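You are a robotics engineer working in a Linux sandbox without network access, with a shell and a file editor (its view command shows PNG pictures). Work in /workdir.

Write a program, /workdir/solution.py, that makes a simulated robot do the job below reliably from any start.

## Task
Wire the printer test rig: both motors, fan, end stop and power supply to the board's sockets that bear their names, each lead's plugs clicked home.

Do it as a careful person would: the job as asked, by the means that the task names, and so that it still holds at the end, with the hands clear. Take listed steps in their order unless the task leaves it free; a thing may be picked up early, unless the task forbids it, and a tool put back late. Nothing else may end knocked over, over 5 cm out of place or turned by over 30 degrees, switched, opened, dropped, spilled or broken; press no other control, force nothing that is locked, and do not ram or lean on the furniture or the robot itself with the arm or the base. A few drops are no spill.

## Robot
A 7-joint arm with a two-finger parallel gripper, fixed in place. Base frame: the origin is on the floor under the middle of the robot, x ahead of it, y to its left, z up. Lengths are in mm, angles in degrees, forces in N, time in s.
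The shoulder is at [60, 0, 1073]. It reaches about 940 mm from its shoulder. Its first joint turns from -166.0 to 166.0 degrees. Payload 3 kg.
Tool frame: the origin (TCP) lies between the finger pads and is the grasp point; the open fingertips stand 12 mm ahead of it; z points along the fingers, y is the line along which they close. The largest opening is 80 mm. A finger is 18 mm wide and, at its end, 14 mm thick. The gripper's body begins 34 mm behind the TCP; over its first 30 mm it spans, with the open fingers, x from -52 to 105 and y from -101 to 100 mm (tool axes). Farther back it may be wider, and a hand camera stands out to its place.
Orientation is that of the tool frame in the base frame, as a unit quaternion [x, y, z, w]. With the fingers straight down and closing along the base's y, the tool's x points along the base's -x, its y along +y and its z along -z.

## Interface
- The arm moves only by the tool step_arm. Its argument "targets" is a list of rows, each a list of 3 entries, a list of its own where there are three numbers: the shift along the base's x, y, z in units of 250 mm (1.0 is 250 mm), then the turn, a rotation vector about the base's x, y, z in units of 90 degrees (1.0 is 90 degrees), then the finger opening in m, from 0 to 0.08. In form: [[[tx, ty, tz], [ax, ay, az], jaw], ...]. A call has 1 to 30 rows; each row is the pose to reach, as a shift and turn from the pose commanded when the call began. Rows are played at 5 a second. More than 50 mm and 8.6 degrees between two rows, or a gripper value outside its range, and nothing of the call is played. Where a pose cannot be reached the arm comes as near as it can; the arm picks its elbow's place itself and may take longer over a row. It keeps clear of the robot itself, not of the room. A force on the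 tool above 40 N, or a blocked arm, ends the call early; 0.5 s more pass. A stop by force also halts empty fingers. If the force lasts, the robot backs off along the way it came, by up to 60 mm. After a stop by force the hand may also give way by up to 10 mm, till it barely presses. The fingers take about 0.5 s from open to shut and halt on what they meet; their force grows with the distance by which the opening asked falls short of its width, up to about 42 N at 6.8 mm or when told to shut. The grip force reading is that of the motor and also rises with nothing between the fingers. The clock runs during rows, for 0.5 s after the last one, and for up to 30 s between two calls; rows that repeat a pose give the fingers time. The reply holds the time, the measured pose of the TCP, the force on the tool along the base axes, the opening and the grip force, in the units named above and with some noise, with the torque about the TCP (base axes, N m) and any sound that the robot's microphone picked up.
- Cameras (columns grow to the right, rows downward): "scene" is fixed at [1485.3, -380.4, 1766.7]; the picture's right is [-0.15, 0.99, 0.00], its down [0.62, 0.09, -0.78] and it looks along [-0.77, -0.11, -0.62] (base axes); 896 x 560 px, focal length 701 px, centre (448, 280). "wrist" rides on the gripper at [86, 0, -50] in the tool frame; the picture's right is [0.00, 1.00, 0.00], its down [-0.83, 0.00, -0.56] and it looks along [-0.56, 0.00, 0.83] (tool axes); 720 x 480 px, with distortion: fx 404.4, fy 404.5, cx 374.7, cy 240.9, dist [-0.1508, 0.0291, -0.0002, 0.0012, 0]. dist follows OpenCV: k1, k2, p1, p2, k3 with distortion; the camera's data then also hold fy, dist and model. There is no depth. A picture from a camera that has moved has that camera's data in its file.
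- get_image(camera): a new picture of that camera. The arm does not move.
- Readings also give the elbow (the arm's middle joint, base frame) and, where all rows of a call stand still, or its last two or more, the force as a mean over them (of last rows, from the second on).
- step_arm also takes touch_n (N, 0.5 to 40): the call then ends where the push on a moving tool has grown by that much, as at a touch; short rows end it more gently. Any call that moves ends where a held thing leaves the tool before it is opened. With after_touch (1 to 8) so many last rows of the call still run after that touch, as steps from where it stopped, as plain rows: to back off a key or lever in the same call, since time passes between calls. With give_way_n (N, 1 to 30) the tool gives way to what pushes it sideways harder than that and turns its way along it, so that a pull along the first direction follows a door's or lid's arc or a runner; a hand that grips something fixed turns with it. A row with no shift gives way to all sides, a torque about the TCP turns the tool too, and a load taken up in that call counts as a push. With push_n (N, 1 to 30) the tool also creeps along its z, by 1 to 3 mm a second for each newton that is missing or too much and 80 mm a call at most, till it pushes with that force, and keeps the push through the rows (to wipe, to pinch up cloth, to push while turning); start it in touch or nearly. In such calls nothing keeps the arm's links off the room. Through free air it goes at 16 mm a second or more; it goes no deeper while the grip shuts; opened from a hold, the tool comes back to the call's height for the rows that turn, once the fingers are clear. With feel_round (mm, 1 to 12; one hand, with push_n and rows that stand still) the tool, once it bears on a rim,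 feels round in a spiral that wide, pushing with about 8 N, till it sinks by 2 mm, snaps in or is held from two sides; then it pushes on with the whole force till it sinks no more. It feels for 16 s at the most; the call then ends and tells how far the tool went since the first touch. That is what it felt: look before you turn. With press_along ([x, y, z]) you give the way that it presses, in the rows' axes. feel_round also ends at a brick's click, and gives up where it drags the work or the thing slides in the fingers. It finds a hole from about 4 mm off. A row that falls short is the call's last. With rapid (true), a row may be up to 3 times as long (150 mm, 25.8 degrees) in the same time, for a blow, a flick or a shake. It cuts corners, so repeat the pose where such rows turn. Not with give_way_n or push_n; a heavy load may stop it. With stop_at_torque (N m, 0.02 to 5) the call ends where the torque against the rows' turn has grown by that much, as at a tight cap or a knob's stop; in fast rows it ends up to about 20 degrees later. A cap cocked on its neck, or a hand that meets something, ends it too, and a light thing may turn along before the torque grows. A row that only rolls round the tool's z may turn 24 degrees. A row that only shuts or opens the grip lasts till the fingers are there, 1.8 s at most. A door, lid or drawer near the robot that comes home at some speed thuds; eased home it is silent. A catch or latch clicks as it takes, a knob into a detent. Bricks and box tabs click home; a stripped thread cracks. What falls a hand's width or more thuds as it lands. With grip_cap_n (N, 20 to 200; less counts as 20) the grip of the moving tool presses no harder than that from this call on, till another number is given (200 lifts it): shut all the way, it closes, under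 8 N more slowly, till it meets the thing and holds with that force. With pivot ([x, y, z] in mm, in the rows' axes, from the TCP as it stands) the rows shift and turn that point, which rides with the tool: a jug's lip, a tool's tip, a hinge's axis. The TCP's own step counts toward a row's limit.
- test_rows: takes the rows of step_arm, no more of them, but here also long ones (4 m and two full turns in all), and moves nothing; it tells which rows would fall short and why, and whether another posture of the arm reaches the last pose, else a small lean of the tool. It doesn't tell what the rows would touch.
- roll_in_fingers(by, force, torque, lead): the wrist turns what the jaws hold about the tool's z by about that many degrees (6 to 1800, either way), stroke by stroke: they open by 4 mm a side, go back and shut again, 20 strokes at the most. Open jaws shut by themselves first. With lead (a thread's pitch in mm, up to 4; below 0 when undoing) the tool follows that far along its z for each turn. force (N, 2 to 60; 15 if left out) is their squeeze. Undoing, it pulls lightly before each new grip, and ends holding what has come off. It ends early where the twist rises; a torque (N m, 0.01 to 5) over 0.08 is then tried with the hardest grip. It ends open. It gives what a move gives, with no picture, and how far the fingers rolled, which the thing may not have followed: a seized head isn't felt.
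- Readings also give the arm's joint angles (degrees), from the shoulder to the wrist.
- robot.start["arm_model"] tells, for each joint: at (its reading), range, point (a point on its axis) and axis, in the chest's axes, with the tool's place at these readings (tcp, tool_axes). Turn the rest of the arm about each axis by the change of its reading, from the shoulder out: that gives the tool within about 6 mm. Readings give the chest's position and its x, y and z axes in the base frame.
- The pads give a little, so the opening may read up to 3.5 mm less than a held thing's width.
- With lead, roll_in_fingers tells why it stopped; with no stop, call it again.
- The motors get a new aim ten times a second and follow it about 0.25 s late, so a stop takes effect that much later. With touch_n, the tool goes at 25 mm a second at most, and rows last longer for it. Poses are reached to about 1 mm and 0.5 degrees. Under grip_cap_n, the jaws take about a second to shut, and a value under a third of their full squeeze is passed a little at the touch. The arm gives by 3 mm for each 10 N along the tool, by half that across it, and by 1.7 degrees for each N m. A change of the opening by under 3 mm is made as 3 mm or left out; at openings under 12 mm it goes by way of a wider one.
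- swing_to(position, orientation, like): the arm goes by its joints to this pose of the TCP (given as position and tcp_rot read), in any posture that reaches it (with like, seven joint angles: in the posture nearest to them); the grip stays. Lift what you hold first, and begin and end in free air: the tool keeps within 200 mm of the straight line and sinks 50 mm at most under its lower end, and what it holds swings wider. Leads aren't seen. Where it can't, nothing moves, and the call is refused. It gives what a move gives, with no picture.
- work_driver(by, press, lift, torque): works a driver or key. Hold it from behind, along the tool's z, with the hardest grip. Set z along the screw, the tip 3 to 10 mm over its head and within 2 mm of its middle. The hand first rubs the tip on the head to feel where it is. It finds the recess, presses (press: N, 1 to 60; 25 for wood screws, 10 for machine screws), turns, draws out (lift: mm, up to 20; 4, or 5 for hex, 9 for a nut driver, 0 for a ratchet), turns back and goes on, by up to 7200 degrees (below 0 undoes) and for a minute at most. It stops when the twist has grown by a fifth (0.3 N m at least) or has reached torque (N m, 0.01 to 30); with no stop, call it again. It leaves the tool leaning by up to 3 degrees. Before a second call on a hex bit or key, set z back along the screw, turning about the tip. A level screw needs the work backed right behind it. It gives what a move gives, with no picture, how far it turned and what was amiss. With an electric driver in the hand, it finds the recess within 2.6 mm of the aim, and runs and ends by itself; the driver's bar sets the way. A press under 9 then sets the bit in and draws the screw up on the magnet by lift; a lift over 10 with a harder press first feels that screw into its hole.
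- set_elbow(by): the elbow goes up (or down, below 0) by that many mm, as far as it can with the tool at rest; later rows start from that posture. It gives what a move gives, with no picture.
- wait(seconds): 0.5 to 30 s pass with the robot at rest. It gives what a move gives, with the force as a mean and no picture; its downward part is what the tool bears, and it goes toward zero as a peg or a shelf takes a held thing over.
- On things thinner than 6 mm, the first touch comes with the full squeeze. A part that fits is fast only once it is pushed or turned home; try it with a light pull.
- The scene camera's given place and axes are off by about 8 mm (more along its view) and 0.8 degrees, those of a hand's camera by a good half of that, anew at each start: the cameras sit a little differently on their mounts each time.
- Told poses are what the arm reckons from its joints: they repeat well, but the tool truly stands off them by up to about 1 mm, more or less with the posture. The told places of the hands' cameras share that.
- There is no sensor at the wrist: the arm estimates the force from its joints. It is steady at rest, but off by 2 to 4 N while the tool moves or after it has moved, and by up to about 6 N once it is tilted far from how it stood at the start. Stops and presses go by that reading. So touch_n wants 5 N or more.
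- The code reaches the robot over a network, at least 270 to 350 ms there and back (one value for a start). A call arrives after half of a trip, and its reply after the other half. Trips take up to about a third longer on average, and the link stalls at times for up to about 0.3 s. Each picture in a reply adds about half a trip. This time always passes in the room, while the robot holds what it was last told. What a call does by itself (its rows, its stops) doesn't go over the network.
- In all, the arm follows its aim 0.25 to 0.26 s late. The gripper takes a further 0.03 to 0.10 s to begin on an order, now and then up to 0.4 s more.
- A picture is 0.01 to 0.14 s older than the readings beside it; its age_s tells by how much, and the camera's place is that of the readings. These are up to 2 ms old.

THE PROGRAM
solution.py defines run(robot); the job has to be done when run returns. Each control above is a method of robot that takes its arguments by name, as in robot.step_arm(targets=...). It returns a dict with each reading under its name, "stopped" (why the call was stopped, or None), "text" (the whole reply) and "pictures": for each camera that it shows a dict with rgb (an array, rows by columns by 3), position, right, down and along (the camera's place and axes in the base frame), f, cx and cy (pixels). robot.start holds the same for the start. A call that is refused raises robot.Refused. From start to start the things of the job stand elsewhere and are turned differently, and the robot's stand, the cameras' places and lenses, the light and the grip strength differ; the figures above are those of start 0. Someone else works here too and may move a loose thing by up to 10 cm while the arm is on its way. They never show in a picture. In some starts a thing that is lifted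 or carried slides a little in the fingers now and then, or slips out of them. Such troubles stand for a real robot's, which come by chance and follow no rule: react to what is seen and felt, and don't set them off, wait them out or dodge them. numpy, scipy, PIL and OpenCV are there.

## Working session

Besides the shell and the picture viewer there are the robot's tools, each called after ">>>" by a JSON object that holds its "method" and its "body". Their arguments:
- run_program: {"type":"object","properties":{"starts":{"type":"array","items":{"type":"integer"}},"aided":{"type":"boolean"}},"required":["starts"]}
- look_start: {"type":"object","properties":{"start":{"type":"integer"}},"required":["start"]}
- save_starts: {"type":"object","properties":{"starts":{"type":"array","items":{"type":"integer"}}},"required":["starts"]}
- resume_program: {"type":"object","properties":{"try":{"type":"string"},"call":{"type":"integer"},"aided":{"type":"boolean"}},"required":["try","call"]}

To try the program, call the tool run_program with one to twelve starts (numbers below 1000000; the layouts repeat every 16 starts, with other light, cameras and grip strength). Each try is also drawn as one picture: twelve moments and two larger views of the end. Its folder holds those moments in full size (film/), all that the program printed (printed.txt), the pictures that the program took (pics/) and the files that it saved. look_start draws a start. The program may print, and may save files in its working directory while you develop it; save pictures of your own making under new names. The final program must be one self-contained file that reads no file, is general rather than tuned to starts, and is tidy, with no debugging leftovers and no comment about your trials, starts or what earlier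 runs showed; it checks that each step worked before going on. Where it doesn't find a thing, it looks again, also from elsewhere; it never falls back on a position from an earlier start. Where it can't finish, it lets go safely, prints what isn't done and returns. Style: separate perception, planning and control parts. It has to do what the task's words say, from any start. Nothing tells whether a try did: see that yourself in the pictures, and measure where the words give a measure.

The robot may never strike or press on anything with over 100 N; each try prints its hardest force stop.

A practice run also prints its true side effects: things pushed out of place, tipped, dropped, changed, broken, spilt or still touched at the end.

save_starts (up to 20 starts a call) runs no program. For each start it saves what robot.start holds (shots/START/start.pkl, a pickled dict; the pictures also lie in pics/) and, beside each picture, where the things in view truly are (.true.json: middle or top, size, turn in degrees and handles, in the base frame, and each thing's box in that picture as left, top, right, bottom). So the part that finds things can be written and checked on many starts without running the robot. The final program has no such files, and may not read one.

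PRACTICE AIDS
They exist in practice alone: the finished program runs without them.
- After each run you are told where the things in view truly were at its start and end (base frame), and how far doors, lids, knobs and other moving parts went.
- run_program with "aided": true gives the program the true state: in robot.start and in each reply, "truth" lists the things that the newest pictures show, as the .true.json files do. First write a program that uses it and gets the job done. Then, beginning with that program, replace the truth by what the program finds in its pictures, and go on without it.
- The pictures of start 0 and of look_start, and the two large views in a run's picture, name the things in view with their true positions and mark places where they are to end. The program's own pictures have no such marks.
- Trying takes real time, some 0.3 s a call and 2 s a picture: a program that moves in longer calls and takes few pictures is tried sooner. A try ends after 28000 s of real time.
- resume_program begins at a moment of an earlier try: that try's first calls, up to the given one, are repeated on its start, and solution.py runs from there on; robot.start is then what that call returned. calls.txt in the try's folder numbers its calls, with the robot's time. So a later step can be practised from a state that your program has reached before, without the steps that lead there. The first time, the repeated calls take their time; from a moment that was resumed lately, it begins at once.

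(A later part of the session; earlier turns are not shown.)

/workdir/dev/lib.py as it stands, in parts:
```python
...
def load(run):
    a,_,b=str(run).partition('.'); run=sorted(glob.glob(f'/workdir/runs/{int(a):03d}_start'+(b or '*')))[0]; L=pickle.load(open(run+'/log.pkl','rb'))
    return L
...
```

```bash
cd /workdir; sed -n 420,600p src/e_job.py; cat src/d_ctrl.py
```

```text
        if mouth is not None:
            home = home + sideways * (sideways @ (mouth - SOCKETS[socket].top))
        home = self.feel_mouth(home)
        if home and self.push(home):
            self.plan.plugged.add(socket)
            self.release()
            return True
        self.move(Pose(arm.aim.R, arm.pose.p) + Z * 20, mm=5)
        self.measure((2.5, 10))
        return False

    def sweep(self, home, way):
        """Draws the nose that way close over the socket, which pushes off a cord that lies there."""
        poses = [home + way * along + Z * up for along, up in ((-22, 30), (-22, 9.5), (22, 9.5), (0, 9.5), (0, 20))]
        if min(self.plan.clearance(pose(self.points())) for pose in poses) > 0.5 and max(map(self.plan.strain, poses)) < 1:
            self.move(*poses, mm=6)

    def feel_mouth(self, home):
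        """Sets the nose down lightly here and there; gives the home pose over the place where it sinks in."""
        arm = self.arm
        shifts = np.array(PROBES) @ [np.cross(home.R[:, 1], Z), home.R[:, 1]]
        heights = []
        for shift in shifts:
            self.set_down(home + shift)
            heights.append(arm.pose.p[2])
            if heights[-1] < home.p[2] + 3.6:
                return None
            sunk = np.array(heights) < min(max(heights) - 0.6, min(heights) + 0.6)
            if len(heights) > 2 and sunk.any():
                return home + shifts[:len(sunk)][sunk].mean(0)
        return None

    def set_down(self, home):
        """Brings the nose down on the socket, too lightly for the plug to slip."""
        clear = home + Z * 9.5
        self.move(Pose(home.R, [*self.arm.aim.p[:2], clear.p[2]]), clear, home + Z * 3, mm=3.3, rest=2)

    def push(self, home):
        """Pushes the held plug against the catch and rocks it about its tip; tells whether it clicked home."""
        arm = self.arm
        snaps = arm.sounds['snap']
        self.set_down(home)
        tip = (arm.aim @ self.held)(Z * NOSE_LENGTH)
        sink, room = 0.0, min(1.5, self.plan.clearance(home(HAND_BODY)))
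        for force, tilt in PUSHES[:1] + PUSHES:
            R = turn(home.R[:, 1], tilt)
            rocked = Pose(R, tip - R @ tip)
            if tilt and self.plan.clearance((rocked @ home)(HAND_BODY)) < room:
                continue
            sink += np.clip((force - arm.force[2]) / 3.8, -1, 3)
            self.go(rocked @ (home + Z * 3) + Z * -sink, mm=1.5, rest=2)
            if arm.sounds['snap'] > snaps:
                self.go(arm.aim + Z * -np.clip((12 - arm.force[2]) / 3.8, 0, 2), mm=1.5, rest=1)
                return True
            if arm.hitch or (arm.pose @ self.held)(Z * NOSE_LENGTH)[2] < tip[2] - 3.5:
                break
        return False

    # ---- the whole job

    def open_ends(self, lead):
        return [name for name in (lead.board, lead.device) if name not in self.plan.plugged]

    def connect(self, anew):
        """Brings one more plug of the lead home; anew, it first takes up the whole lead, even out of its socket."""
        lead, plan = self.lead, self.plan
        taken = {lead.board, lead.device} & plan.plugged
        if taken and not anew:
            socket, parking = self.open_ends(lead)[0], None
        else:
            layings = plan.layings(lead)
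            socket, parking = layings[self.layings[lead] % len(layings)]
        if anew and taken:
            self.unplug(taken.pop(), plan.plug_angle(socket))
        else:
            if anew:
                self.lay_out(self.pinch_cord())
            self.pick(socket)
        for sweep in (0, 1, -1):
            for margin in (2.2, 3.0, 4.0):
                if stand_angle(self.held) > plan.plug_angle(socket) + READY:
                    self.stand_up(socket, margin)
            if parking is not None:
                self.carry_hanging(self.home(socket) + Z * 20, parking)
                self.layings[lead] += 1
                parking = None
            if self.insert(socket, sweep):
                return
        raise Setback('the plug did not click home')

    def wire(self, lead):
        """Goes on till both plugs are home; where one fails and fails, the lead is laid anew."""
        self.lead, failures = lead, 0
        for _ in range(TRIES):
            if not self.open_ends(lead):
                return
            anew = failures >= 3
            try:
                self.connect(anew)
                failures, doubt = 0, False
            except Setback as setback:
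                print(f'{lead.name}: {setback}')
                failures = 0 if anew else failures + (3 if isinstance(setback, OutOfReach) else 1)
                doubt = anew and self.tether is not None
                self.let_go()
            if doubt or self.arm.sounds['pop'] > self.pops:
                self.check()

    def feels_plug(self, socket):
        """Whether the fingers find a plug in that socket; None where they can't get to it."""
        try:
            self.grip_seated(socket)
            found = True
        except Setback:
            found = False if self.arm.width < 9 else None
        self.release()
        return found

    def check(self):
        """Looks which plugs are still in their sockets, and feels for those that are in doubt."""
        popped = self.arm.sounds['pop'] > self.pops
        if popped:
            self.shed()
        self.pops = self.arm.sounds['pop']
        views = self.look((35, 0, 30), 290)
        for lead in LEADS:
            for socket in sorted({lead.board, lead.device} & self.plan.plugged):
                state = socket_state(views, lead, socket)
                if (state == 'empty' and not self.feels_plug(socket)) or (state == 'hidden' and popped and self.feels_plug(socket) is False):
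                    print(f'{lead.name}: it has come out of {socket}')
                    self.plan.plugged.discard(socket)

    def wire_all(self):
        self.find_rig()
        for _ in range(4):
            try:
                for lead in LEADS:
                    self.wire(lead)
                self.check()
            except Setback as setback:
                print(f'The check was cut short: {setback}')
                self.let_go()
                continue
            if len(self.plan.plugged) == len(SOCKETS):
                break
        self.go(self.plan.level(Pose(self.arm.aim.R, [*self.arm.aim.p[:2], ABOVE_CORDS + 60])))


def run(robot):
    job = Job(robot)
    try:
        job.wire_all()
    except (Setback, robot.Refused) as trouble:
        print(f'Stopped: {trouble}')
        job.let_go()
    undone = [f'{lead.name} at {socket}' for lead in LEADS for socket in job.open_ends(lead)]
    print('Not done: ' + ', '.join(undone) if undone else 'All ten plugs have clicked home.')


# ======================================================================================================
# Control
# ======================================================================================================

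class Arm:
    """Moves the hand through poses that are given in the working frame."""

    def __init__(self, robot):
        self.robot = robot
        self.reply = robot.start
        self.frame = Pose()
        self.jaw = min(80.0, self.reply['width'])
        self.aim = self.pose
        self.sounds = Counter()
        self.hitch = None                       # why the last move ended early

    @property
    def pose(self):
        told = Pose(Rotation.from_quat(self.reply['tcp_rot']).as_matrix(), self.reply['position'])
        return self.frame.inv @ told

    @property
    def width(self):
        return self.reply['width']

    @property
    def grips(self):
        return self.width > 8 and self.width - self.jaw > 0.5 and self.reply['grip_force'] > 5

    @property
    def pinches(self):
        """Whether the shut fingers hold something as thin as a cord."""
        return self.jaw == 0 and 1.2 < self.width <= 8

    @property
    def force(self):
        return self.frame.R.T @ np.asarray(self.reply.get('mean force', self.reply['ft_force']), float)

    def work_in(self, frame):
        self.aim = frame.inv @ self.frame @ self.aim
        self.frame = frame

    def row(self, pose):
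        shift = self.frame.R @ (pose.p - self.aim.p) / 250
        swing = self.frame.R @ turn_vector(pose.R @ self.aim.R.T) / 90
        return [shift.tolist(), swing.tolist(), self.jaw / 1000]

    def note(self, reply):
        """Takes in the reply to a move; tells whether the move came to its end."""
        self.reply = reply
        self.sounds.update(re.findall('snap|pop', str(reply.get('heard', ''))))
        self.hitch = reply['stopped'] or ('a pose is out of reach' if 'out of reach' in reply['text'] else None)
        if self.hitch:
            self.aim = self.pose
        return not self.hitch

    def follow(self, poses, jaw=None, rest=0, **options):
        """Plays the poses as rows; tells whether they were all reached without a stop."""
        if jaw is not None:
            self.jaw = float(np.clip(jaw, 0, 80))
        poses = list(poses) or [self.aim]
        poses += poses[-1:] * rest
        while poses:
            n = 1
            while n < min(30, len(poses)) and norm(turn_vector(poses[n].R @ self.aim.R.T)) < 165:
                n += 1
            if not self.note(self.robot.step_arm(targets=[self.row(pose) for pose in poses[:n]], **options)):
                return False
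            self.aim, poses = poses[n - 1], poses[n:]
        return True

    def change_posture(self, joints):
        """Keeps the hand's pose and takes the posture that is nearest to those joint angles, if there is a way."""
        try:
            self.note(self.robot.swing_to(position=list(self.reply['position']), orientation=list(self.reply['tcp_rot']),
                                          like=[float(angle) for angle in joints]))
        except self.robot.Refused:
            pass
        self.aim = self.pose

    def picture(self, camera='wrist'):
        return self.robot.get_image(camera=camera)['pictures'][camera]
```

```bash
cd /workdir; cat src/b2_plugs.py; cat dev/hook.py; cat dev/mk.sh
```

```text
# ---- loose plugs

Sighting = namedtuple('Sighting', 'pose score')

LOOKALIKES = {colour: [PARTS[n] for n, s in SOCKETS.items() if s.colour == colour] for colour in ('red', 'yellow', 'white')}
LOOKALIKES['red'] += [PARTS['switch board']]
LOOKALIKES['white'] += [PARTS[n] for n in ('supply', 'left motor', 'right motor', 'heat sinks')] + LABELS
LOOKALIKES['green'] = [PARTS['board']] + [PARTS[n] + [[39, -2, 0], [2, 2, 2]] for n in ('left motor', 'right motor')]
LOOKALIKES['blue'] = []


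def first_hit(origin, rays, blocks):
    """How far each ray goes till it meets one of the boxes."""
    hit = np.full(len(rays), np.inf)
    for block in blocks:
        t = (block[:, None] - origin) / np.where(rays == 0, 1e-9, rays)
        near, far = t.min(0).max(1), t.max(0).min(1)
        hit = np.minimum(hit, np.where((near < far) & (near > 0), near, np.inf))
    return hit


def ends_on_lookalike(origin, rays, colour):
    """Which rays end on a part of the rig that has a lead's colour."""
    alike = first_hit(origin, rays, [block + [[-1], [1]] for block in LOOKALIKES[colour]])
    return np.isfinite(alike) & (alike <= first_hit(origin, rays, PARTS.values()))


def halves(pixels):
    """The middles of a patch's two halves, for two plugs that lie side by side."""
    spread = pixels - pixels.mean(0)
    side = spread @ np.linalg.eigh(spread.T @ spread)[1][:, 1] > 0
    return [pixels[side].mean(0), pixels[~side].mean(0)]


def blobs(view, colour, height=20, blocks=()):
    """Rays to the patches of that colour, outside the blocks, that have a plug's size at that height; cords are too thin."""
    ahead = view.pose.R[:, 2]
    scale = view.scale(view.pose.p + ahead * (view.pose.p[2] - height) / max(0.4, -ahead[2]))
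    disc = cv2.getStructuringElement(cv2.MORPH_ELLIPSE, (int(3.3 * scale) * 2 + 1,) * 2)
    mask = cv2.morphologyEx(np.uint8(view.colour(colour) * view.free > 0.5), cv2.MORPH_CLOSE, np.ones((3, 3), np.uint8))
    for block in blocks:
        if view.shows(corners(block), -150).all():
            cv2.fillConvexPoly(mask, cv2.convexHull(np.int32(view.project(corners(block)))), 0)
    count, labels = cv2.connectedComponents(cv2.morphologyEx(mask, cv2.MORPH_OPEN, disc))
    middles = []
    for label in range(1, count):
        pixels = np.argwhere(labels == label)[:, ::-1]
        area = len(pixels) / scale ** 2
        if 50 < area < 1800:
            middles.append(pixels.mean(0))
        if 600 < area < 1800:
            middles += halves(pixels)
    return view.rays(middles) if middles else np.zeros((0, 3))


def plug_places(views, colour):
    """Places above the bench where two views agree on a plug-sized patch of that colour."""
    rays = [np.r_[blobs(view, colour), blobs(view, colour, blocks=LOOKALIKES[colour])] for view in views]
    found = []
    for i, j in itertools.combinations(range(len(views)), 2):
        a, b = views[i].pose.p, views[j].pose.p
        for u, v in itertools.product(rays[i], rays[j]):
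            s, t = np.linalg.lstsq(np.c_[u, -v], b - a, rcond=None)[0]
            place, gap = (a + s * u + b + t * v) / 2, norm(a + s * u - b - t * v)
            inside = any(box_distance(place, block) < 2.5 for block in LOOKALIKES[colour] + [PARTS['board']])
            if gap < 5 and min(s, t) > 60 and -8 < place[2] < 130 and not inside:
                found.append((gap - norm(a - b) / 50, place))
    places = []
    for _, place in sorted(found, key=lambda f: f[0]):
        if all(norm(place - other) > 8 for other in places) and colour_fill(views, colour, place) > 0.6:
            places.append(place)
    return places


def outline_distance(pixels, points):
    """About how far each pixel lies outside the convex outline of the points."""
    hull = points[cv2.convexHull(np.float32(points), returnPoints=False)[:, 0]]
    edges = np.roll(hull, -1, 0) - hull
    normals = edges[:, ::-1] * [1, -1] / (norm(edges, axis=1, keepdims=True) + 1e-9)
    return (normals @ pixels.T - (hull * normals).sum(1)[:, None]).max(0)


class PlugModel:
    """A plug as it shows, in convex pieces with rounded edges: body, nose, black strain relief and the cord's beginning."""

    def __init__(self, lead):
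        square = np.array([[1, 1], [1, -1], [-1, -1], [-1, 1]] * 2)
        ring = np.array([(turn(Z, angle) @ X)[:2] for angle in range(0, 360, 45)])
        w, t = np.array(lead.nose) * [0.46, 0.5] + [0.16, 0.1]
        pieces = [[(square * [7.5, 5.0], -0.5), (square * [7.5, 5.0], -19.4)],
                  [(square[:4] * [w, t], -2), (square[:4] * [w, t], 5.95), (square * [w - 0.95, t - 0.95], 6.9)],
                  [(ring * 3.56, -19.7), (ring * 2.48, -25.7)],
                  [(square * 0.8, -26.6), (square * 0.8, -32)]]
        self.cores = np.array([[(x, y, z) for outline, z in piece for x, y in outline] for piece in pieces])
        self.radii = np.array([0.35, 0.0, 0.0, 0.9])
        self.colour = lead.colour


class Patch:
    """The part of a view round a place, short of the places beside it, for comparing with a plug's outline."""

    def __init__(self, view, place, model, mm, beside):
        self.view, self.model, self.scale = view, model, view.scale(place)
        self.soft = max(1.2, mm * self.scale)
        steps = np.arange(-27, 27.1, mm) * self.scale
        pixels = np.stack(np.meshgrid(steps, steps), -1).reshape(-1, 2)
        middle = view.project(place)
        self.pixels = pixels[norm(pixels, axis=1) < 27.1 * self.scale] + middle
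        rays, origin = view.rays(self.pixels), view.pose.p
        usable = (first_hit(origin, rays, PARTS.values()) > norm(place - origin) - 6) & ~ends_on_lookalike(origin, rays, model.colour)
        for other in map(view.project, beside):
            if norm(other - middle) > 15 * self.scale:
                usable &= norm(self.pixels - other, axis=1) > norm(self.pixels - middle, axis=1)
        self.weight = view.read(view.free, self.pixels) * usable
        self.colour, self.black = (view.read(view.colour(name), self.pixels) for name in (model.colour, 'black'))

    def draw(self, pose, grow=0.0):
        """Where the lead's colour and the black should show."""
        outlines = self.view.project(pose(self.model.cores))
        body, nose, relief, cord = (ramp(outline_distance(self.pixels, points) - (r + grow) * self.scale, self.soft, -self.soft)
                                    for points, r in zip(outlines, self.model.radii))
        solid = np.maximum(body, nose)
        if pose.R[:, 2] @ (pose.p - self.view.pose.p) > 0:
            return np.maximum(solid * (1 - relief), cord), relief * (1 - cord)
        return np.maximum(solid, cord * (1 - relief)), relief * (1 - solid)

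    def misses(self, pose):
        colour, black = self.draw(pose)
        return np.r_[(colour - self.colour) * self.weight, 0.7 * black * (1 - self.black) * self.weight]

    def agreement(self, pose):
        """The share of the plug that is in sight, and how well its outline fits there (1 at best)."""
        inner, wide = self.draw(pose, -0.5)[0], sum(self.draw(pose, 3.0))
        ring = np.clip(wide - sum(self.draw(pose, 0.7)), 0, 1) * self.weight
        seen = inner * self.weight
        return seen.sum() / (inner.sum() + 1), seen @ self.colour / (seen.sum() + 1) - ring @ self.colour / (ring.sum() + 1)


def plug_turns():
    """A coarse spread of the ways that a plug can be turned."""
    for dip, count in ((-30, 12), (0, 18), (25, 16), (50, 12), (75, 6)):
        for yaw, roll in itertools.product(np.arange(count) * 360 / count, (90, 45, 0, -45)):
            yield turn(Z, yaw) @ turn(Y, 90 + dip) @ turn(Z, roll)


PLUG_TURNS = list(plug_turns())


def settle(patches, pose, rounds):
    """The pose near that one whose outline fits the patches best, and what is left of the misfit."""
    middle = pose(PLUG_MIDDLE)

    def moved(six):
        R = turn(six[3:], 5) @ pose.R
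        return Pose(R, middle + six[:3] - R @ PLUG_MIDDLE)

    def misses(six):
        trial = moved(six)
        sunk = min(0.0, trial(corners(PLUG_BODY))[:, 2].min() + 0.5)
        return np.concatenate([patch.misses(trial) for patch in patches] + [[sunk], six * 0.03])

    six, miss = np.zeros(6), misses(np.zeros(6))
    for _ in range(rounds):
        slope = np.array([(misses(six + step) - miss) / 0.15 for step in np.eye(6) * 0.15])
        step = np.linalg.solve(slope @ slope.T + 0.3 * np.eye(6), -slope @ miss)
        tries = [(misses(six + step * k), six + step * k) for k in (2.0, 1.0, 0.4)]
        better, there = min(tries, key=lambda t: t[0] @ t[0])
        if better @ better > miss @ miss - 0.02:
            break
        miss, six = better, there
    return moved(six), miss @ miss


def refine_plug(views, lead, pose, beside):
    """A plug's pose from the views that show it, starting at that pose."""
    model, middle = PlugModel(lead), pose(PLUG_MIDDLE)
    patches = [Patch(view, middle, model, 0.6, beside) for view in views if view.shows(middle)]
    pose, _ = settle(patches, pose, 8)
    fits = [fit for share, fit in (patch.agreement(pose) for patch in patches) if share > 0.5]
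    return Sighting(pose, (np.mean(fits) + min(fits)) / 2 if len(fits) > 1 else 0.0)


def fit_plug(views, lead, place, beside):
    """The plug at about that place, whichever way it is turned."""
    model = PlugModel(lead)
    patches = [Patch(view, place, model, 1.3, beside) for view in views if view.shows(place)]
    poses = [Pose(R, place - R @ (PLUG_MIDDLE + Z)) for R in PLUG_TURNS]
    costs = [sum(norm(patch.misses(pose)) ** 2 for patch in patches) for pose in poses]
    starts = []
    for k in np.argsort(costs):
        if all(norm(poses[k].R[:, 2] - s.R[:, 2]) > 0.6 or abs(poses[k].R[:, 0] @ s.R[:, 0]) < 0.8 for s in starts):
            starts.append(poses[k])
            if len(starts) == 6:
                break
    pose, _ = min((settle(patches, start, 8) for start in starts), key=lambda fit: fit[1])
    return refine_plug(views, lead, pose, beside)


def find_plugs(views, lead, taken=()):
    """The loose plugs of that lead that the views show; those in the sockets named are left out."""
    known, places = [seated(name)(PLUG_MIDDLE) for name in taken], plug_places(views, lead.colour)[:10]
    sightings, found = [], []
    for place in places:
        if all(norm(place - other) > 14 for other in known + [s.pose(PLUG_MIDDLE) for s in sightings if s.score > 0.8]):
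            sightings.append(fit_plug(views, lead, place, places))
    for sighting in sorted(sightings, key=lambda s: -s.score):
        middle = sighting.pose(PLUG_MIDDLE)
        if sighting.score > 0.66 and all(norm(middle - other) > 12 for other in known) and box_distance(middle, PARTS['board']) > 3.5:
            found.append(sighting.pose)
            known.append(middle)
    return found[:2]


def colour_fill(views, colour, place):
    """How much of that colour the views show round a place."""
    ball = place + corners(box(-2.5, 2.5, -2.5, 2.5, -2.5, 2.5))
    return np.mean([view.sample(view.colour(colour), ball).mean() for view in views
                    if view.sample(view.free, place[None])[0] > 0.5] or [0])


def find_hanging(view, lead, expected):
    """Where the plug hangs that is expected at about that place and just that height."""
    rays = blobs(view, lead.colour, expected[2])
    places = view.pose.p + rays * (expected[2] - view.pose.p[2]) / rays[:, 2:]
    return min((place for place in places if norm(place - expected) < 50), key=lambda place: norm(place - expected), default=expected)


def lead_points(views, lead, block):
    """The points in a block that the views, or all but one in six of them, show in the lead's colour."""
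    points = np.stack(np.meshgrid(*(np.arange(lo, hi, 2.0) for lo, hi in block.T)), -1).reshape(-1, 3)
    spare = np.full(len(points), len(views) // 6)
    for view in views:
        spare -= view.sample(cv2.dilate(view.colour(lead.colour), np.ones((2, 2))) * view.free, points) < 0.6
        points, spare = points[spare >= 0], spare[spare >= 0]
    for view in views:
        spare -= ends_on_lookalike(view.pose.p, points - view.pose.p, lead.colour)
    return points[(spare >= 0) & np.all([box_distance(points, part) > 1 for part in PARTS.values()], 0)]


def leads_near(views, plug):
    """Points of cords and other plugs round a plug."""
    middle = plug(PLUG_MIDDLE)
    views = [view for view in views if view.sample(view.free, middle[None])[0] > 0.5]
    block = box(-40, 40, -40, 40, max(2 - middle[2], -14), 12) + middle
    points = np.concatenate([lead_points(views, lead, block) for lead in LEADS])
    points = points[box_distance(plug.inv(points), box(-8, 8, -5.5, 5.5, -34, 7)) > 3.5]
    for view in views:
        own = view.project(plug(corners(box(-8, 8, -5.5, 5.5, -20, 7))))
        points = points[outline_distance(view.project(points), own) > view.scale(middle)]
    return points


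def free_strand(views, lead, plug):
    """How far the cord of a plug on the bench runs till it goes under another lead, and where; or 0 and None."""
    step, tail = 0.7, plug([0, 0, -33])
    view = min(views, key=lambda view: norm(view.project(plug([0, 0, -70])) - view.centre))
    x, y = np.meshgrid(*[np.arange(-150, 150, step)] * 2)
    points = np.stack([x + tail[0], y + tail[1], np.full_like(x, 2.5)], -1)
    shown = {other: view.sample(view.colour(other.colour) * view.free, points) > 0.5 for other in LEADS}
    own, others = shown.pop(lead), np.any(list(shown.values()), 0)

    def gap(mask):
        return cv2.distanceTransform(np.uint8(~mask), cv2.DIST_L2, 3) * step

    _, labels, stats, _ = cv2.connectedComponentsWithStats(np.uint8(own))
    thick = np.isin(labels, labels[gap(~own) > 4])
    cord = own & ~thick & (stats[labels, cv2.CC_STAT_AREA] * step ** 2 > 25)
    strand = cord & (labels == labels.flat[np.argmin(np.where(cord, np.hypot(x, y), np.inf))])
    under = strand & (gap(others) < 2.5) & (gap(cord & ~strand) < 14) & (gap(thick) > 12)
    return (strand.sum() * step ** 2 / CORD_THICKNESS, points[under].mean(0)) if under.any() else (0.0, None)


def cord_stretches(points):
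    """The middles and directions of the thin, straight stretches among a lead's points."""
    found = []
    for point in points[np.unique(np.round(points / 6), axis=0, return_index=True)[1]]:
        near = points[norm(points - point, axis=1) < 11]
        if len(near) > 8:
            spread, axes = np.linalg.eigh(np.cov(near.T))
            if spread[1] < 2.4 ** 2 and spread[2] > 4.2 ** 2:
                found.append((near.mean(0), axes[:, 2]))
    return found


def socket_state(views, lead, socket):
    """What the views show of a socket: 'filled' with a plug of the lead, 'empty', or 'hidden'."""
    body = seated(socket)(skin(box(-5, 5, -3, 3, -17, -6), 3))
    views = [view for view in views if view.shows(body).all() and view.sample(view.free, body).min() > 0.5]
    if sum(find_mouth(view, socket, Pose(), 2) is not None for view in views) > 1:
        return 'empty'
    fills = [view.sample(view.colour(lead.colour), body).mean() for view in views]
    return 'filled' if len(views) > 1 and np.median(fills) > 0.45 else 'hidden'


# ---------------- development hook
import pickle,time,traceback
np.set_printoptions(precision=1,suppress=True,linewidth=220)
DBG={}; LOG=[]; G={}; CL=None
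def _truth(col=''):
    out=[]; F=G['job'].arm.frame
    for t in G.get('truth') or []:
        if t['name'].endswith('plug') and t['name'].startswith(col):
            y=np.radians(t['yaw']); ti=np.radians(t['tilt']); a=np.array([np.sin(y)*np.sin(ti),-np.cos(y)*np.sin(ti),-np.cos(ti)])
            out.append((F.inv(np.array(t['centre'])+[0,0,.3])-F.R.T@a*.5,F.R.T@a,t))
    return out
def _now(): return f"[{G['n']}|{G['job'].arm.reply['time_s']:.0f}]"
class _R:
    def __init__(s,r): s.r=r; s.start=r.start
    def __getattr__(s,k):
        f=getattr(s.r,k)
        if k=='Refused': return f
        def g(**kw):
            try: r=f(**kw)
            except s.r.Refused as e: print('   REFUSED',k,str(e)[:200]); raise
            G['n']+=1
            if k=='get_image':
                G['truth']=r.get('truth'); j=G.get('job'); p=dict(r['pictures'][kw['camera']])
                p['rgb']=cv2.imencode('.png',p['rgb'])[1]
                LOG.append(dict(pic=p,cam=kw['camera'],n=G['n'],step=G.get('step'),truth=G['truth'],tool=(j.arm.pose.R,j.arm.pose.p),width=j.arm.width,frame=(j.arm.frame.R,j.arm.frame.p),mount=(j.mount.R,j.mount.p),gains=j.gains,plugged=set(j.plan.plugged)))
            elif k in('step_arm','swing_to','set_elbow'):
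                a=G['job'].arm; P=a.frame.inv(r['position']); st=r['stopped'] or ('SHORT' if 'out of reach' in r['text'] else None); h=r.get('heard')
                print(G['n'],G.get('step'),round(r['time_s'],1),len(kw['targets']) if k=='step_arm' else (k,np.round(kw.get('like',0))),kw.get('touch_n',''),P,hand_angles(a.frame.R.T@Rotation.from_quat(r['tcp_rot']).as_matrix()),'F',a.frame.R.T@np.array(r.get('mean force',r['ft_force'])),r['width'],r['grip_force'],np.round(r['joint angles']),'|',re.sub(r'(?m)^(time_s|position|tcp_rot|ft_force|moment|width|grip_force|joint angles|elbow|chest \w+|mean force|joints allow[^:]*):.*$','',r['text']).replace('\n',' ').strip()[:300],file=CL,flush=True)
                if st or (h and 'snap' not in str(h)) or G.get('push') and 'mean force' in r:
                    print(f"     [{G['n']}]",P,'F',a.frame.R.T@np.array(r.get('mean force',r['ft_force'])),'w',r['width'],r['grip_force'],(st or '')[:70],h or '')
            return r
        return g
def _wrap(cls,name,after=None):
    f=getattr(cls,name) if cls else globals()[name]
    def g(*a,**k):
        old=G.get('step')
        if cls is Job and name!='measure':
            G['step']=name+' '+a[0].lead.colour+' '+' '.join(x for x in a[1:] if isinstance(x,str)); print(_now(),G['step'])
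        try: r=f(*a,**k)
        finally: G['step']=old
        if after: after(r,*a,**k)
        return r
    if cls: setattr(cls,name,g)
    else: globals()[name]=g
def _P(p): return (p.R,p.p)
def _plugs(r,views,lead,*a):
    r=[Sighting(p,G['sc'].get(id(p),0)) for p in r]
    LOG[-1].setdefault('plugs',[]).extend((lead.colour,_P(s.pose),s.score) for s in r)
    for s in r:
        m=s.pose(PLUG_MIDDLE); t=min(_truth(lead.colour),key=lambda t:norm(t[0]-m),default=None)
        print(f"   #{len(LOG)-1} plug",m,'dir',round(heading(s.pose.R[:,2])),'dip',round(-np.degrees(np.arcsin(s.pose.R[2,2]))),'roll',round(np.degrees(np.arctan2(abs(s.pose.R[2,0]),abs(s.pose.R[2,1])))),f'sc {s.score:.2f}',*(('err',m-t[0],round(np.degrees(np.arccos(min(1,t[1]@s.pose.R[:,2]))))) if t else ()))
    if not r: print(f"   #{len(LOG)-1} none; truth",[t[0] for t in _truth(lead.colour)])
def _beta(tool,t,held):
    out=[]
    for a in (t[1],t[1]*[-1,-1,1]):
        a=tool.R.T@a; a=a*np.sign(a@[.7,0,.7]); out.append(round(np.degrees(np.arctan2(a[0],a[2]))))
    return out
def _held(r,view,lead,exp,width,doubt): G['fits'].append((exp,r))
def _grasp(g,pl,plug,others,*a):
    print('   grasp',*((hand_angles(g.pose.R),g.pose.p,'open',round(g.opening),'w',g.width,'cost',round(g.cost,1),'others',len(others)) if g else (None,)))
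def _walls(r,*a):
    if (G.get('step') or '').startswith('stand'): print('   wall',r and (r.wall.point.round().tolist(),round(hand_angles(r.turns[0])[1]),float(round(r.depth,1)),r.last)); G['sw']=[]
_sa=Swing.step_at
def _sa2(s,p):
    k=_sa(s,p); a=G['job'].arm; G.setdefault('sw',[]).append(f"{k}/{p.p[1]-a.aim.p[1]:.0f}/{a.force[1]:.0f}/{a.reply['grip_force']:.0f}"); return k
Swing.step_at=_sa2
_me=Job.measure
def _me2(j,*a):
    if G.get('sw'): print('   swing',*G.pop('sw'))
    G['fits']=[]; v=_me(j,*a); m=j.held(PLUG_MIDDLE); LOG[-1]['tool']=_P(v.tool); ex,sc,d=G['fits'][0][0],[f[1].score for f in G['fits'] if f[1].pose is j.held][0],a[0]
    LOG[-1]['held']=(j.lead.colour,_P(ex),_P(j.held),d,sc); t=min(_truth(j.lead.colour),key=lambda t:norm(t[0]-v.tool.p),default=None)
    print(f"   #{len(LOG)-1} held",m[::2],round(stand_angle(j.held)),'sc',*[f'{f[1].score:.2f}'+(f'@{stand_angle(f[1].pose):.0f}' if len(G['fits'])>1 else '') for f in G['fits']],f'w {j.arm.width:.0f} exp',ex(PLUG_MIDDLE)[::2],round(stand_angle(ex)),*(('true',v.tool.inv(t[0])[::2],_beta(v.tool,t,j.held)) if t else ()))
    return v
Job.measure=_me2
_tr=Job.travel
def _tr2(j,*a,**k):
    _tr(j,*a,**k)
    if k.get('rest')==5 and HANG:
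        v=j.view(); print(f"   #{len(LOG)-1} hanging",[t[0]-j.arm.pose.p for t in _truth(j.lead.colour) if norm(t[0]-j.arm.pose.p)>30],hand_angles(j.arm.pose.R))
_wrap(None,'free_strand',lambda r,*a: r[1] is None or print('   crossing',round(r[0]),r[1])); _wrap(Planner,'pinch',lambda r,p,s,l,e: print('   pinch',len(s),len(l),r and (r.p,hand_angles(r.R))))
G['sc']={}; _wrap(None,'fit_plug',lambda r,*a:G['sc'].__setitem__(id(r.pose),r.score))
_wrap(None,'find_hanging',lambda r,v,l,e: print(f'   #{len(LOG)-1} hanging',r-e))
_cp=Arm.change_posture
def _cp2(a,j): o=np.round(a.reply['joint angles']); _cp(a,j); print('   posture',o,'->',np.round(a.reply['joint angles']))
Arm.change_posture=_cp2
_init=Job.__init__
def _i(s,r): G['job']=s; _init(s,r)
Job.__init__=_i
for _n in ('pick','stand_up','insert','put_down','unplug','check','shed','pinch_cord','lay_out'):
    if hasattr(Job,_n): _wrap(Job,_n)
_wrap(Job,'find_rig',lambda r,j:print('   rig',j.arm.frame.p,round(heading(j.arm.frame.R[:,0]),2),'mount',j.mount.p,np.round(turn_vector(j.mount.R),2).tolist(),np.round(j.gains,2).tolist()))
_wrap(None,'socket_state',lambda r,v,l,s: r=='filled' or print('   state',s,r)); _wrap(None,'find_plugs',_plugs); _wrap(None,'find_held',_held); _wrap(Planner,'grasp',_grasp); _wrap(Planner,'swing',_walls)
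def _take(r,j,*a): print('   took w',j.arm.width,'f',j.arm.reply['grip_force'],'off',j.arm.pose.p-a[0].p)
_wrap(None,'find_mouth',lambda r,v,n,*a: print('   mouth',None if r is None else r-SOCKETS[n].top) if (G.get('step') or '').startswith('insert') else None)
_fm=Job.feel_mouth; _sd=Job.set_down; _pu=Job.push
def _sd2(j,h): _sd(j,h); G.setdefault('zs',[]).append(round(float(j.arm.pose.p[2]-h.p[2]),1))
def _fm2(j,h):
    G['zs']=[]; r=_fm(j,h); print('   probes',G['zs'],'->',None if r is None else r.p[:2]-h.p[:2],'hand',hand_angles(h.R)); return r
def _pu2(j,h):
    G['push']=0; G['zs']=[]; out=[]; n=j.arm.note
    def n2(r): x=n(r); out.append(f"{(j.arm.pose@j.held)(Z*7)[2]-(h@j.held)(Z*7)[2]:.1f}/{j.arm.force[2]:.0f}"); return x
    j.arm.note=n2
    try: r=_pu(j,h)
    finally: del j.arm.note
    print('   push',*out,r,'grip',j.arm.reply['grip_force']); return r
Job.feel_mouth=_fm2; Job.set_down=_sd2; Job.push=_pu2
_t=Job.take
def _t2(j,*a):
    try: _t(j,*a)
    finally: _take(0,j,*a)
Job.take=_t2
_lg=Job.let_go
class Enough(Exception): pass
def _lg2(j):
    G['setbacks']=G.get('setbacks',0)+1
    if G['setbacks']>MAXSET: raise Enough()
    _lg(j)
Job.let_go=_lg2; MAXSET=25
_run=run
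def run(robot):
    global CL
    G['n']=0; t=time.process_time(); CL=open('calls.log','w')
    try: _run(_R(robot))
    except Exception: traceback.print_exc(limit=-2)
    finally:
        _R(robot).get_image(camera='scene')
        pickle.dump(LOG,open('log.pkl','wb')); print('cpu',round(time.process_time()-t),'\n'+' '*DOTS+'.')
DOTS=4000
def resumed(robot,run,idx,colour):
    robot.start.setdefault('pictures',{})['wrist']=robot.r.get_image(camera='wrist')['pictures']['wrist']
    if 'arm_model' not in robot.start: robot.start['arm_model']=pickle.load(open('/workdir/shots/1/start.pkl','rb'))['arm_model']
    job=Job(robot); e=pickle.load(open(f'/workdir/runs/{run}/log.pkl','rb'))[idx]
    job.work_in(Pose(*e['frame'])); job.mount=Pose(*e['mount']); job.gains=e['gains']; job.plan.plugged=set(e['plugged'])
    job.lead=next(l for l in LEADS if l.colour==colour)
    if 'held' in e: job.held=Pose(*e['held'][2]); job.arm.jaw=0
    return job
#!/bin/bash
cd /workdir; if [ "$1" = final ]; then cat src/*.py > solution.py; else cat src/*.py dev/hook.py $1 > solution.py; fi; python3 -c "exec(open('solution.py').read())" && wc -l solution.py
```

```bash
cd /workdir; ls runs | tail -15; ls shots | head -30 | tr '\n' ' '; cat dev/t41.py; cat dev/sb.sh dev/pr.sh; cat dev/ed.py
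```

```text
047_start46
047_start47
047_start48
048_start49
048_start50
048_start51
048_start54
048_start55
048_start56
048_start57
048_start58
048_start60
048_start61
048_start62
048_start64
0 1 10 11 12 13 14 15 2 3 4 5 6 7 8 9 from lib import *
import glob,collections
rows=collections.defaultdict(list)
for d in sorted(glob.glob('/workdir/runs/04[0378]_start*')):
    r=d.split('/')[-1]; L=pickle.load(open(d+'/log.pkl','rb')); pend=None
    for i,e in enumerate(L):
        F=Pose(*e['frame']); T=Pose(*e['tool']); st=str(e['step'])
        if st=='None' and T.p[2]>280 and i+1<len(L) and str(L[i+1]['step']).startswith('insert'):
            w=L[i+1]['step'].split(' ',2); pend=[w[1],w[2],i,None,None]
            o=[F.inv(np.array(t['centre']))-T.p for t in e['truth'] or [] if t['name']==w[1]+' plug']; o=[x for x in o if norm(x)>35]
            pend[3]=o[0].round().astype(int).tolist() if o else None
        elif pend and st.startswith('insert') and pend[4] is None:
            o=[F.inv(np.array(t['centre'])) for t in e['truth'] or [] if t['name']==pend[0]+' plug']; o=[x for x in o if norm(x-T.p)>35]
            pend[4]=o[0].round().astype(int).tolist() if o else 0
        elif pend and st.startswith('pick'):
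            o=[F.inv(np.array(t['centre'])) for t in e['truth'] or [] if t['name']==pend[0]+' plug']; o=[x for x in o if norm(x-seated(pend[1])(PLUG_MIDDLE))>8]
            if o: rows[pend[1]].append((r[:3]+'.'+r[9:],pend[3],pend[4],o[0].round().astype(int).tolist())); pend=None
pickle.dump(rows,open('/tmp/rows.pkl','wb'))
for k,v in rows.items():
    P=np.array([x[3] for x in v]); print(k,PARKING[k],len(v),'median',np.median(P,0),'std',P.std(0).round())
for k in sys.argv[1:]:
    print(k)
    for x in rows[k]: print('  ',*x)
#!/bin/bash
# sb.sh RUN : setbacks and stops of all starts
for d in /workdir/runs/$(printf %03d $1)_start*; do echo "== $(basename $d) stand_ups $(grep -c stand_up $d/printed.txt) inserts $(grep -c '] insert' $d/printed.txt) t $(tail -1 $d/calls.log | awk '{for(i=1;i<=NF;i++) if($i ~ /^[0-9]+\.[0-9]$/){print $i; exit}}')"
awk '/^\[[0-9]+\|/{step=$0} /lead:|^Not|^All|^Stop|^The|Error|Enough$|stopped|SHORT|pop|thud|state|REFUSED|crossing/{if(step!=last){print step; last=step} print "    " $0}' $d/printed.txt | sed -E 's/ +/ /g; s/\[ /[/g; s/ \]/]/g; s/stopped in row ([0-9]+): (.{25}).*/STOP\1 \2/' | cut -c1-120 | head -${2:-30}; done
#!/bin/bash
# pr.sh RUN START from to [pattern to drop]
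f=$(ls -d /workdir/runs/$(printf %03d $1)_start$2)/printed.txt
awk -v a=${3:-0} -v b=${4:-99999} '/^\[[0-9]+\|/{split(substr($1,2),x,"|"); n=x[1]+0} n>=a&&n<=b' $f | grep -v -E "${5:-walls|mouth|took|probes|^  File|^    [a-z~ ]*[a-z~^]}" | sed -E 's/ +/ /g; s/\[ /[/g; s/ \]/]/g; s/stopped in row ([0-9]+): (.{25}).*/STOP\1 \2/' | cut -c1-130
import re
def sub(f,a,b,n=1):
    f={'a':'src/a_model.py','b1':'src/b1_percept.py','b2':'src/b2_plugs.py','b3':'src/b3_held.py','c':'src/c_plan.py','d':'src/d_ctrl.py','e':'src/e_job.py','h':'dev/hook.py'}.get(f,f)
    s=open('/workdir/'+f).read(); assert s.count(a)>=1,(f,a); open('/workdir/'+f,'w').write(s.replace(a,b,n))
def between(f,a,b,new):
    f={'a':'src/a_model.py','b1':'src/b1_percept.py','b2':'src/b2_plugs.py','b3':'src/b3_held.py','c':'src/c_plan.py','d':'src/d_ctrl.py','e':'src/e_job.py','h':'dev/hook.py'}.get(f,f)
    s=open('/workdir/'+f).read(); i=s.index(a); j=s.index(b,i) if b else len(s); open('/workdir/'+f,'w').write(s[:i]+new+s[j:])
```

```bash
cd /workdir; python3 - <<'E'
import pickle,glob,numpy as np
np.set_printoptions(precision=0,suppress=True,linewidth=200)
from collections import defaultdict
D=defaultdict(list)
for f in sorted(glob.glob('runs/04[78]_*/log.pkl')):
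    L=pickle.load(open(f,'rb'))
    R,p=L[-1]['frame']
    seen=set()
    for e in L[:12]:
        for t in e['truth'] or []:
            c=t.get('centre') or t.get('top')
            if c is None: continue
            key=t['name']
            q=R.T@(np.array(c)-p)
            k2=(key,round(q[0]/10),round(q[1]/10))
            if k2 in seen: continue
            seen.add(k2)
            D[key].append(q)
for k,v in D.items():
    v=np.array(v); print(k,len(v),v.min(0),v.max(0))
E
```

```text
green motor lead 69 [28. -3.  1.] [173. 369. 204.]
green plug 127 [-47. -89.   3.] [128. 377. 302.]
red fan lead 30 [ 22. 159.   0.] [183. 275.  48.]
red plug 54 [-50. 177.   3.] [125. 305.  16.]
yellow power lead 22 [  22. -281.    1.] [ 177. -214.    5.]
yellow plug 44 [ -52. -302.    3.] [ 120. -201.    7.]
white switch lead 22 [  28. -394.    1.] [ 185. -289.    5.]
white plug 44 [ -48. -396.    3.] [ 116. -281.    7.]
blue motor lead 22 [  28. -497.    1.] [ 187. -379.    4.]
blue plug 44 [ -45. -495.    3.] [ 130. -383.    7.]
glass wash jar 22 [226.  23.  43.] [228.  27.  46.]
frame corner screw 22 [ 206. -125.   20.] [ 209. -121.   23.]
wire brush 22 [225. 243.  18.] [229. 247.  21.]
frame corner 7 [ 237. -145.    8.] [ 240. -143.   10.]
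```

View /workdir/start0/pics/000_scene.png

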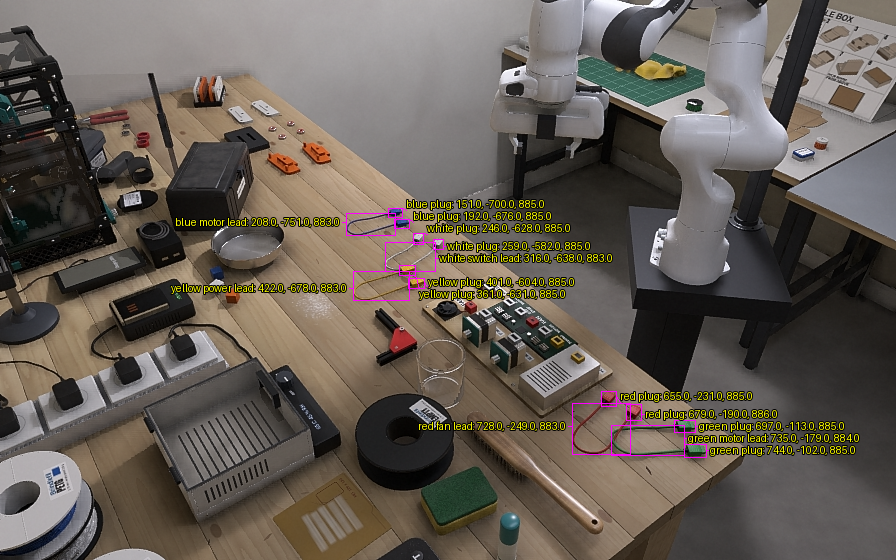

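```bash
cd /workdir; dev/sb.sh 48 60 | awk '/== /{p=($2=="048_start64")} p' | head -70; grep -n "plug \[" runs/048_start64/printed.txt | tail -20
```

```text
== 048_start64 stand_ups 13 inserts 20 t 2180.3
[10|15] pick green board Y MOTOR
 crossing 170 [52.3 259.7 2.5]
 crossing 83 [39.4 262.7 2.5]
[115|212] stand_up red board FAN
 fan lead: the plug can not go in as it is held
[197|373] stand_up red FAN
 [199] [63. -89.2 66.4] F [1.2 -0.9 1.1] w 10.1 34.2 pop
[263|503] shed red 
 [264] [8.9 -320.2 80.2] F [0.5 -0.9 0.8] w 30.1 0.0 pop, thud, thud
 state Y MOTOR empty
 Y motor lead: it has come out of Y MOTOR
 state board Y MOTOR empty
 Y motor lead: it has come out of board Y MOTOR
[288|552] pick yellow board POWER
 power lead: the fingers did not close squarely on the plug
[523|984] insert white board END STOP
 [538] [-6. -33.3 43.2] F [-2.5 -1.6 3.8] w 15.4 34.2 STOP3 the force on the tool pas
[543|1019] pick white END STOP
 end stop lead: the plug is not in the hand
[607|1130] pick green board Y MOTOR
 Y motor lead: no plug can be gripped where it lies
[615|1146] pinch_cord green 
 Y motor lead: the cord can not be pinched where it lies
[644|1193] stand_up green board Y MOTOR
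 [645] [83.1 -15.5 94.6] F [1. -2.4 0.6] w 15.2 34.5 pop, pop
[696|1298] shed green 
 state END STOP empty
 end stop lead: it has come out of END STOP
 state board END STOP empty
 [715] [-7.4 -33.2 57.] F [-0.4 -0.6 2.4] w 19.8 0.0 STOP6 the force on the tool cha
 [717] [-7.3 -32. 57.1] F [0.1 -1.5 2.8] w 19.8 0.0 STOP5 the force on the tool cha
 end stop lead: it has come out of board END STOP
[725|1352] pick green Y MOTOR
 Y motor lead: the plug has moved
[737|1388] pick green Y MOTOR
 Y motor lead: no plug can be gripped where it lies
[747|1411] unplug green board Y MOTOR
 [752] [-4.1 33.1 67.4] F [1.3 -0.8 -0.2] w 15.4 33.9 pop
[772|1460] pick green Y MOTOR
 Y motor lead: no loose plug was found
[800|1500] unplug green board Y MOTOR
 [805] [-4. 32.9 66.7] F [0.7 -1.1 0.2] w 15.4 33.9 pop
[825|1551] pick green board Y MOTOR
 Y motor lead: no plug can be gripped where it lies
[835|1567] unplug green Y MOTOR
 [840] [79. -37.7 102.] F [1.7 -1.8 -1.2] w 15.2 33.7 pop
[859|1616] pick green Y MOTOR
 Y motor lead: the plug has moved
[871|1636] pick green Y MOTOR
 Y motor lead: no loose plug was found
[899|1679] unplug green board Y MOTOR
 [904] [-4.1 32.7 66.4] F [1.1 -0.5 0.] w 15.4 34.1 pop
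[924|1731] pick green board Y MOTOR
 [936] [63.8 -151.7 52.] F [0.1 -1.3 -0.9] w 0.0 26.3 STOP2 the held thing left the t
 Y motor lead: STOP2 the held thing left the t
[984|1836] pick white board END STOP
 end stop lead: no plug can be gripped where it lies
[1030|1922] pinch_cord white 
 [1043] [337. 153. 134.6] F [1.2 -0.2 -0.7] w 14.3 0.2 SHORT 
 end stop lead: a pose is out of reach
180:   #92 plug [ -11.6 -316.9    6.9] dir -147 dip 0 roll 1 sc 0.92 err [0.5 0.7 2.3] 0
181:   #92 plug [   4.3 -365.8    7. ] dir -151 dip 1 roll 9 sc 0.92 err [-0.   0.6  2.5] 2
198:   #100 plug [  69.9 -196.2    8. ] dir -85 dip 7 roll 1 sc 0.91 err [-0.6  0.7  1.4] 3
203:   #104 plug [  61.3 -183.9    8.8] dir -95 dip 13 roll 4 sc 0.94 err [-0.   1.1  1.1] 3
218:   #114 plug [ 57.7 -43.7  18.9] dir -125 dip -10 roll 60 sc 0.91 err [0.2 0.6 1.3] 14
222:   #120 plug [-46.1 -44.3   9.9] dir -174 dip 28 roll 7 sc 0.95 err [0.8 0.8 0.1] 3
226:   #123 plug [-46.2 -44.1  10. ] dir -174 dip 28 roll 6 sc 0.95 err [0.8 0.9 0.2] 3
258:   #136 plug [62.4 73.1 19.1] dir 168 dip 20 roll 2 sc 0.84 err [0.2 0.4 1.3] 134
259:   #136 plug [ 0.3 45.1 53.4] dir -120 dip 60 roll 57 sc 0.73 err [-1.  12.9 18.4] 28
264:   #140 plug [54.8 75.  21.1] dir 1 dip -27 roll 74 sc 0.70 err [-7.3  2.2  3.3] 54
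294:   #161 plug [ 104.9 -161.4   18.8] dir -102 dip 14 roll 53 sc 0.89 err [0.8 2.4 0.1] 154
308:   #167 plug [ 79.9 118.7  59.1] dir -134 dip 87 roll 13 sc 0.67 err [0.5 0.7 1. ] 7
328:   #186 plug [  64.9 -156.2   14.9] dir -85 dip -3 roll 0 sc 0.93 err [0.1 2.1 0.4] 172
334:   #190 plug [  64.2 -173.1   15.9] dir -92 dip -11 roll 3 sc 0.93 err [-0.6  2.2  0.4] 159
354:   #215 plug [335.  323.   45.6] dir 117 dip -7 roll 86 sc 0.66 err [320.4 255.   12.6] 71
358:   #221 plug [331.4 326.8   5.6] dir -143 dip -16 roll 7 sc 0.75 err [316.9 258.7 -27.4] 119
381:   #224 plug [331.2 325.9   5.3] dir 148 dip -15 roll 8 sc 0.72 err [316.7 257.9 -27.7] 88
385:   #230 plug [332.3 326.9   5.9] dir -144 dip -10 roll 0 sc 0.76 err [317.8 258.9 -27.1] 114
396:   #233 plug [331.8 327.    5.9] dir -145 dip -10 roll 1 sc 0.77 err [317.2 258.9 -27.1] 114
400:   #239 plug [332.2 327.    5.4] dir -144 dip -11 roll 1 sc 0.76 err [317.7 259.  -27.6] 114
```

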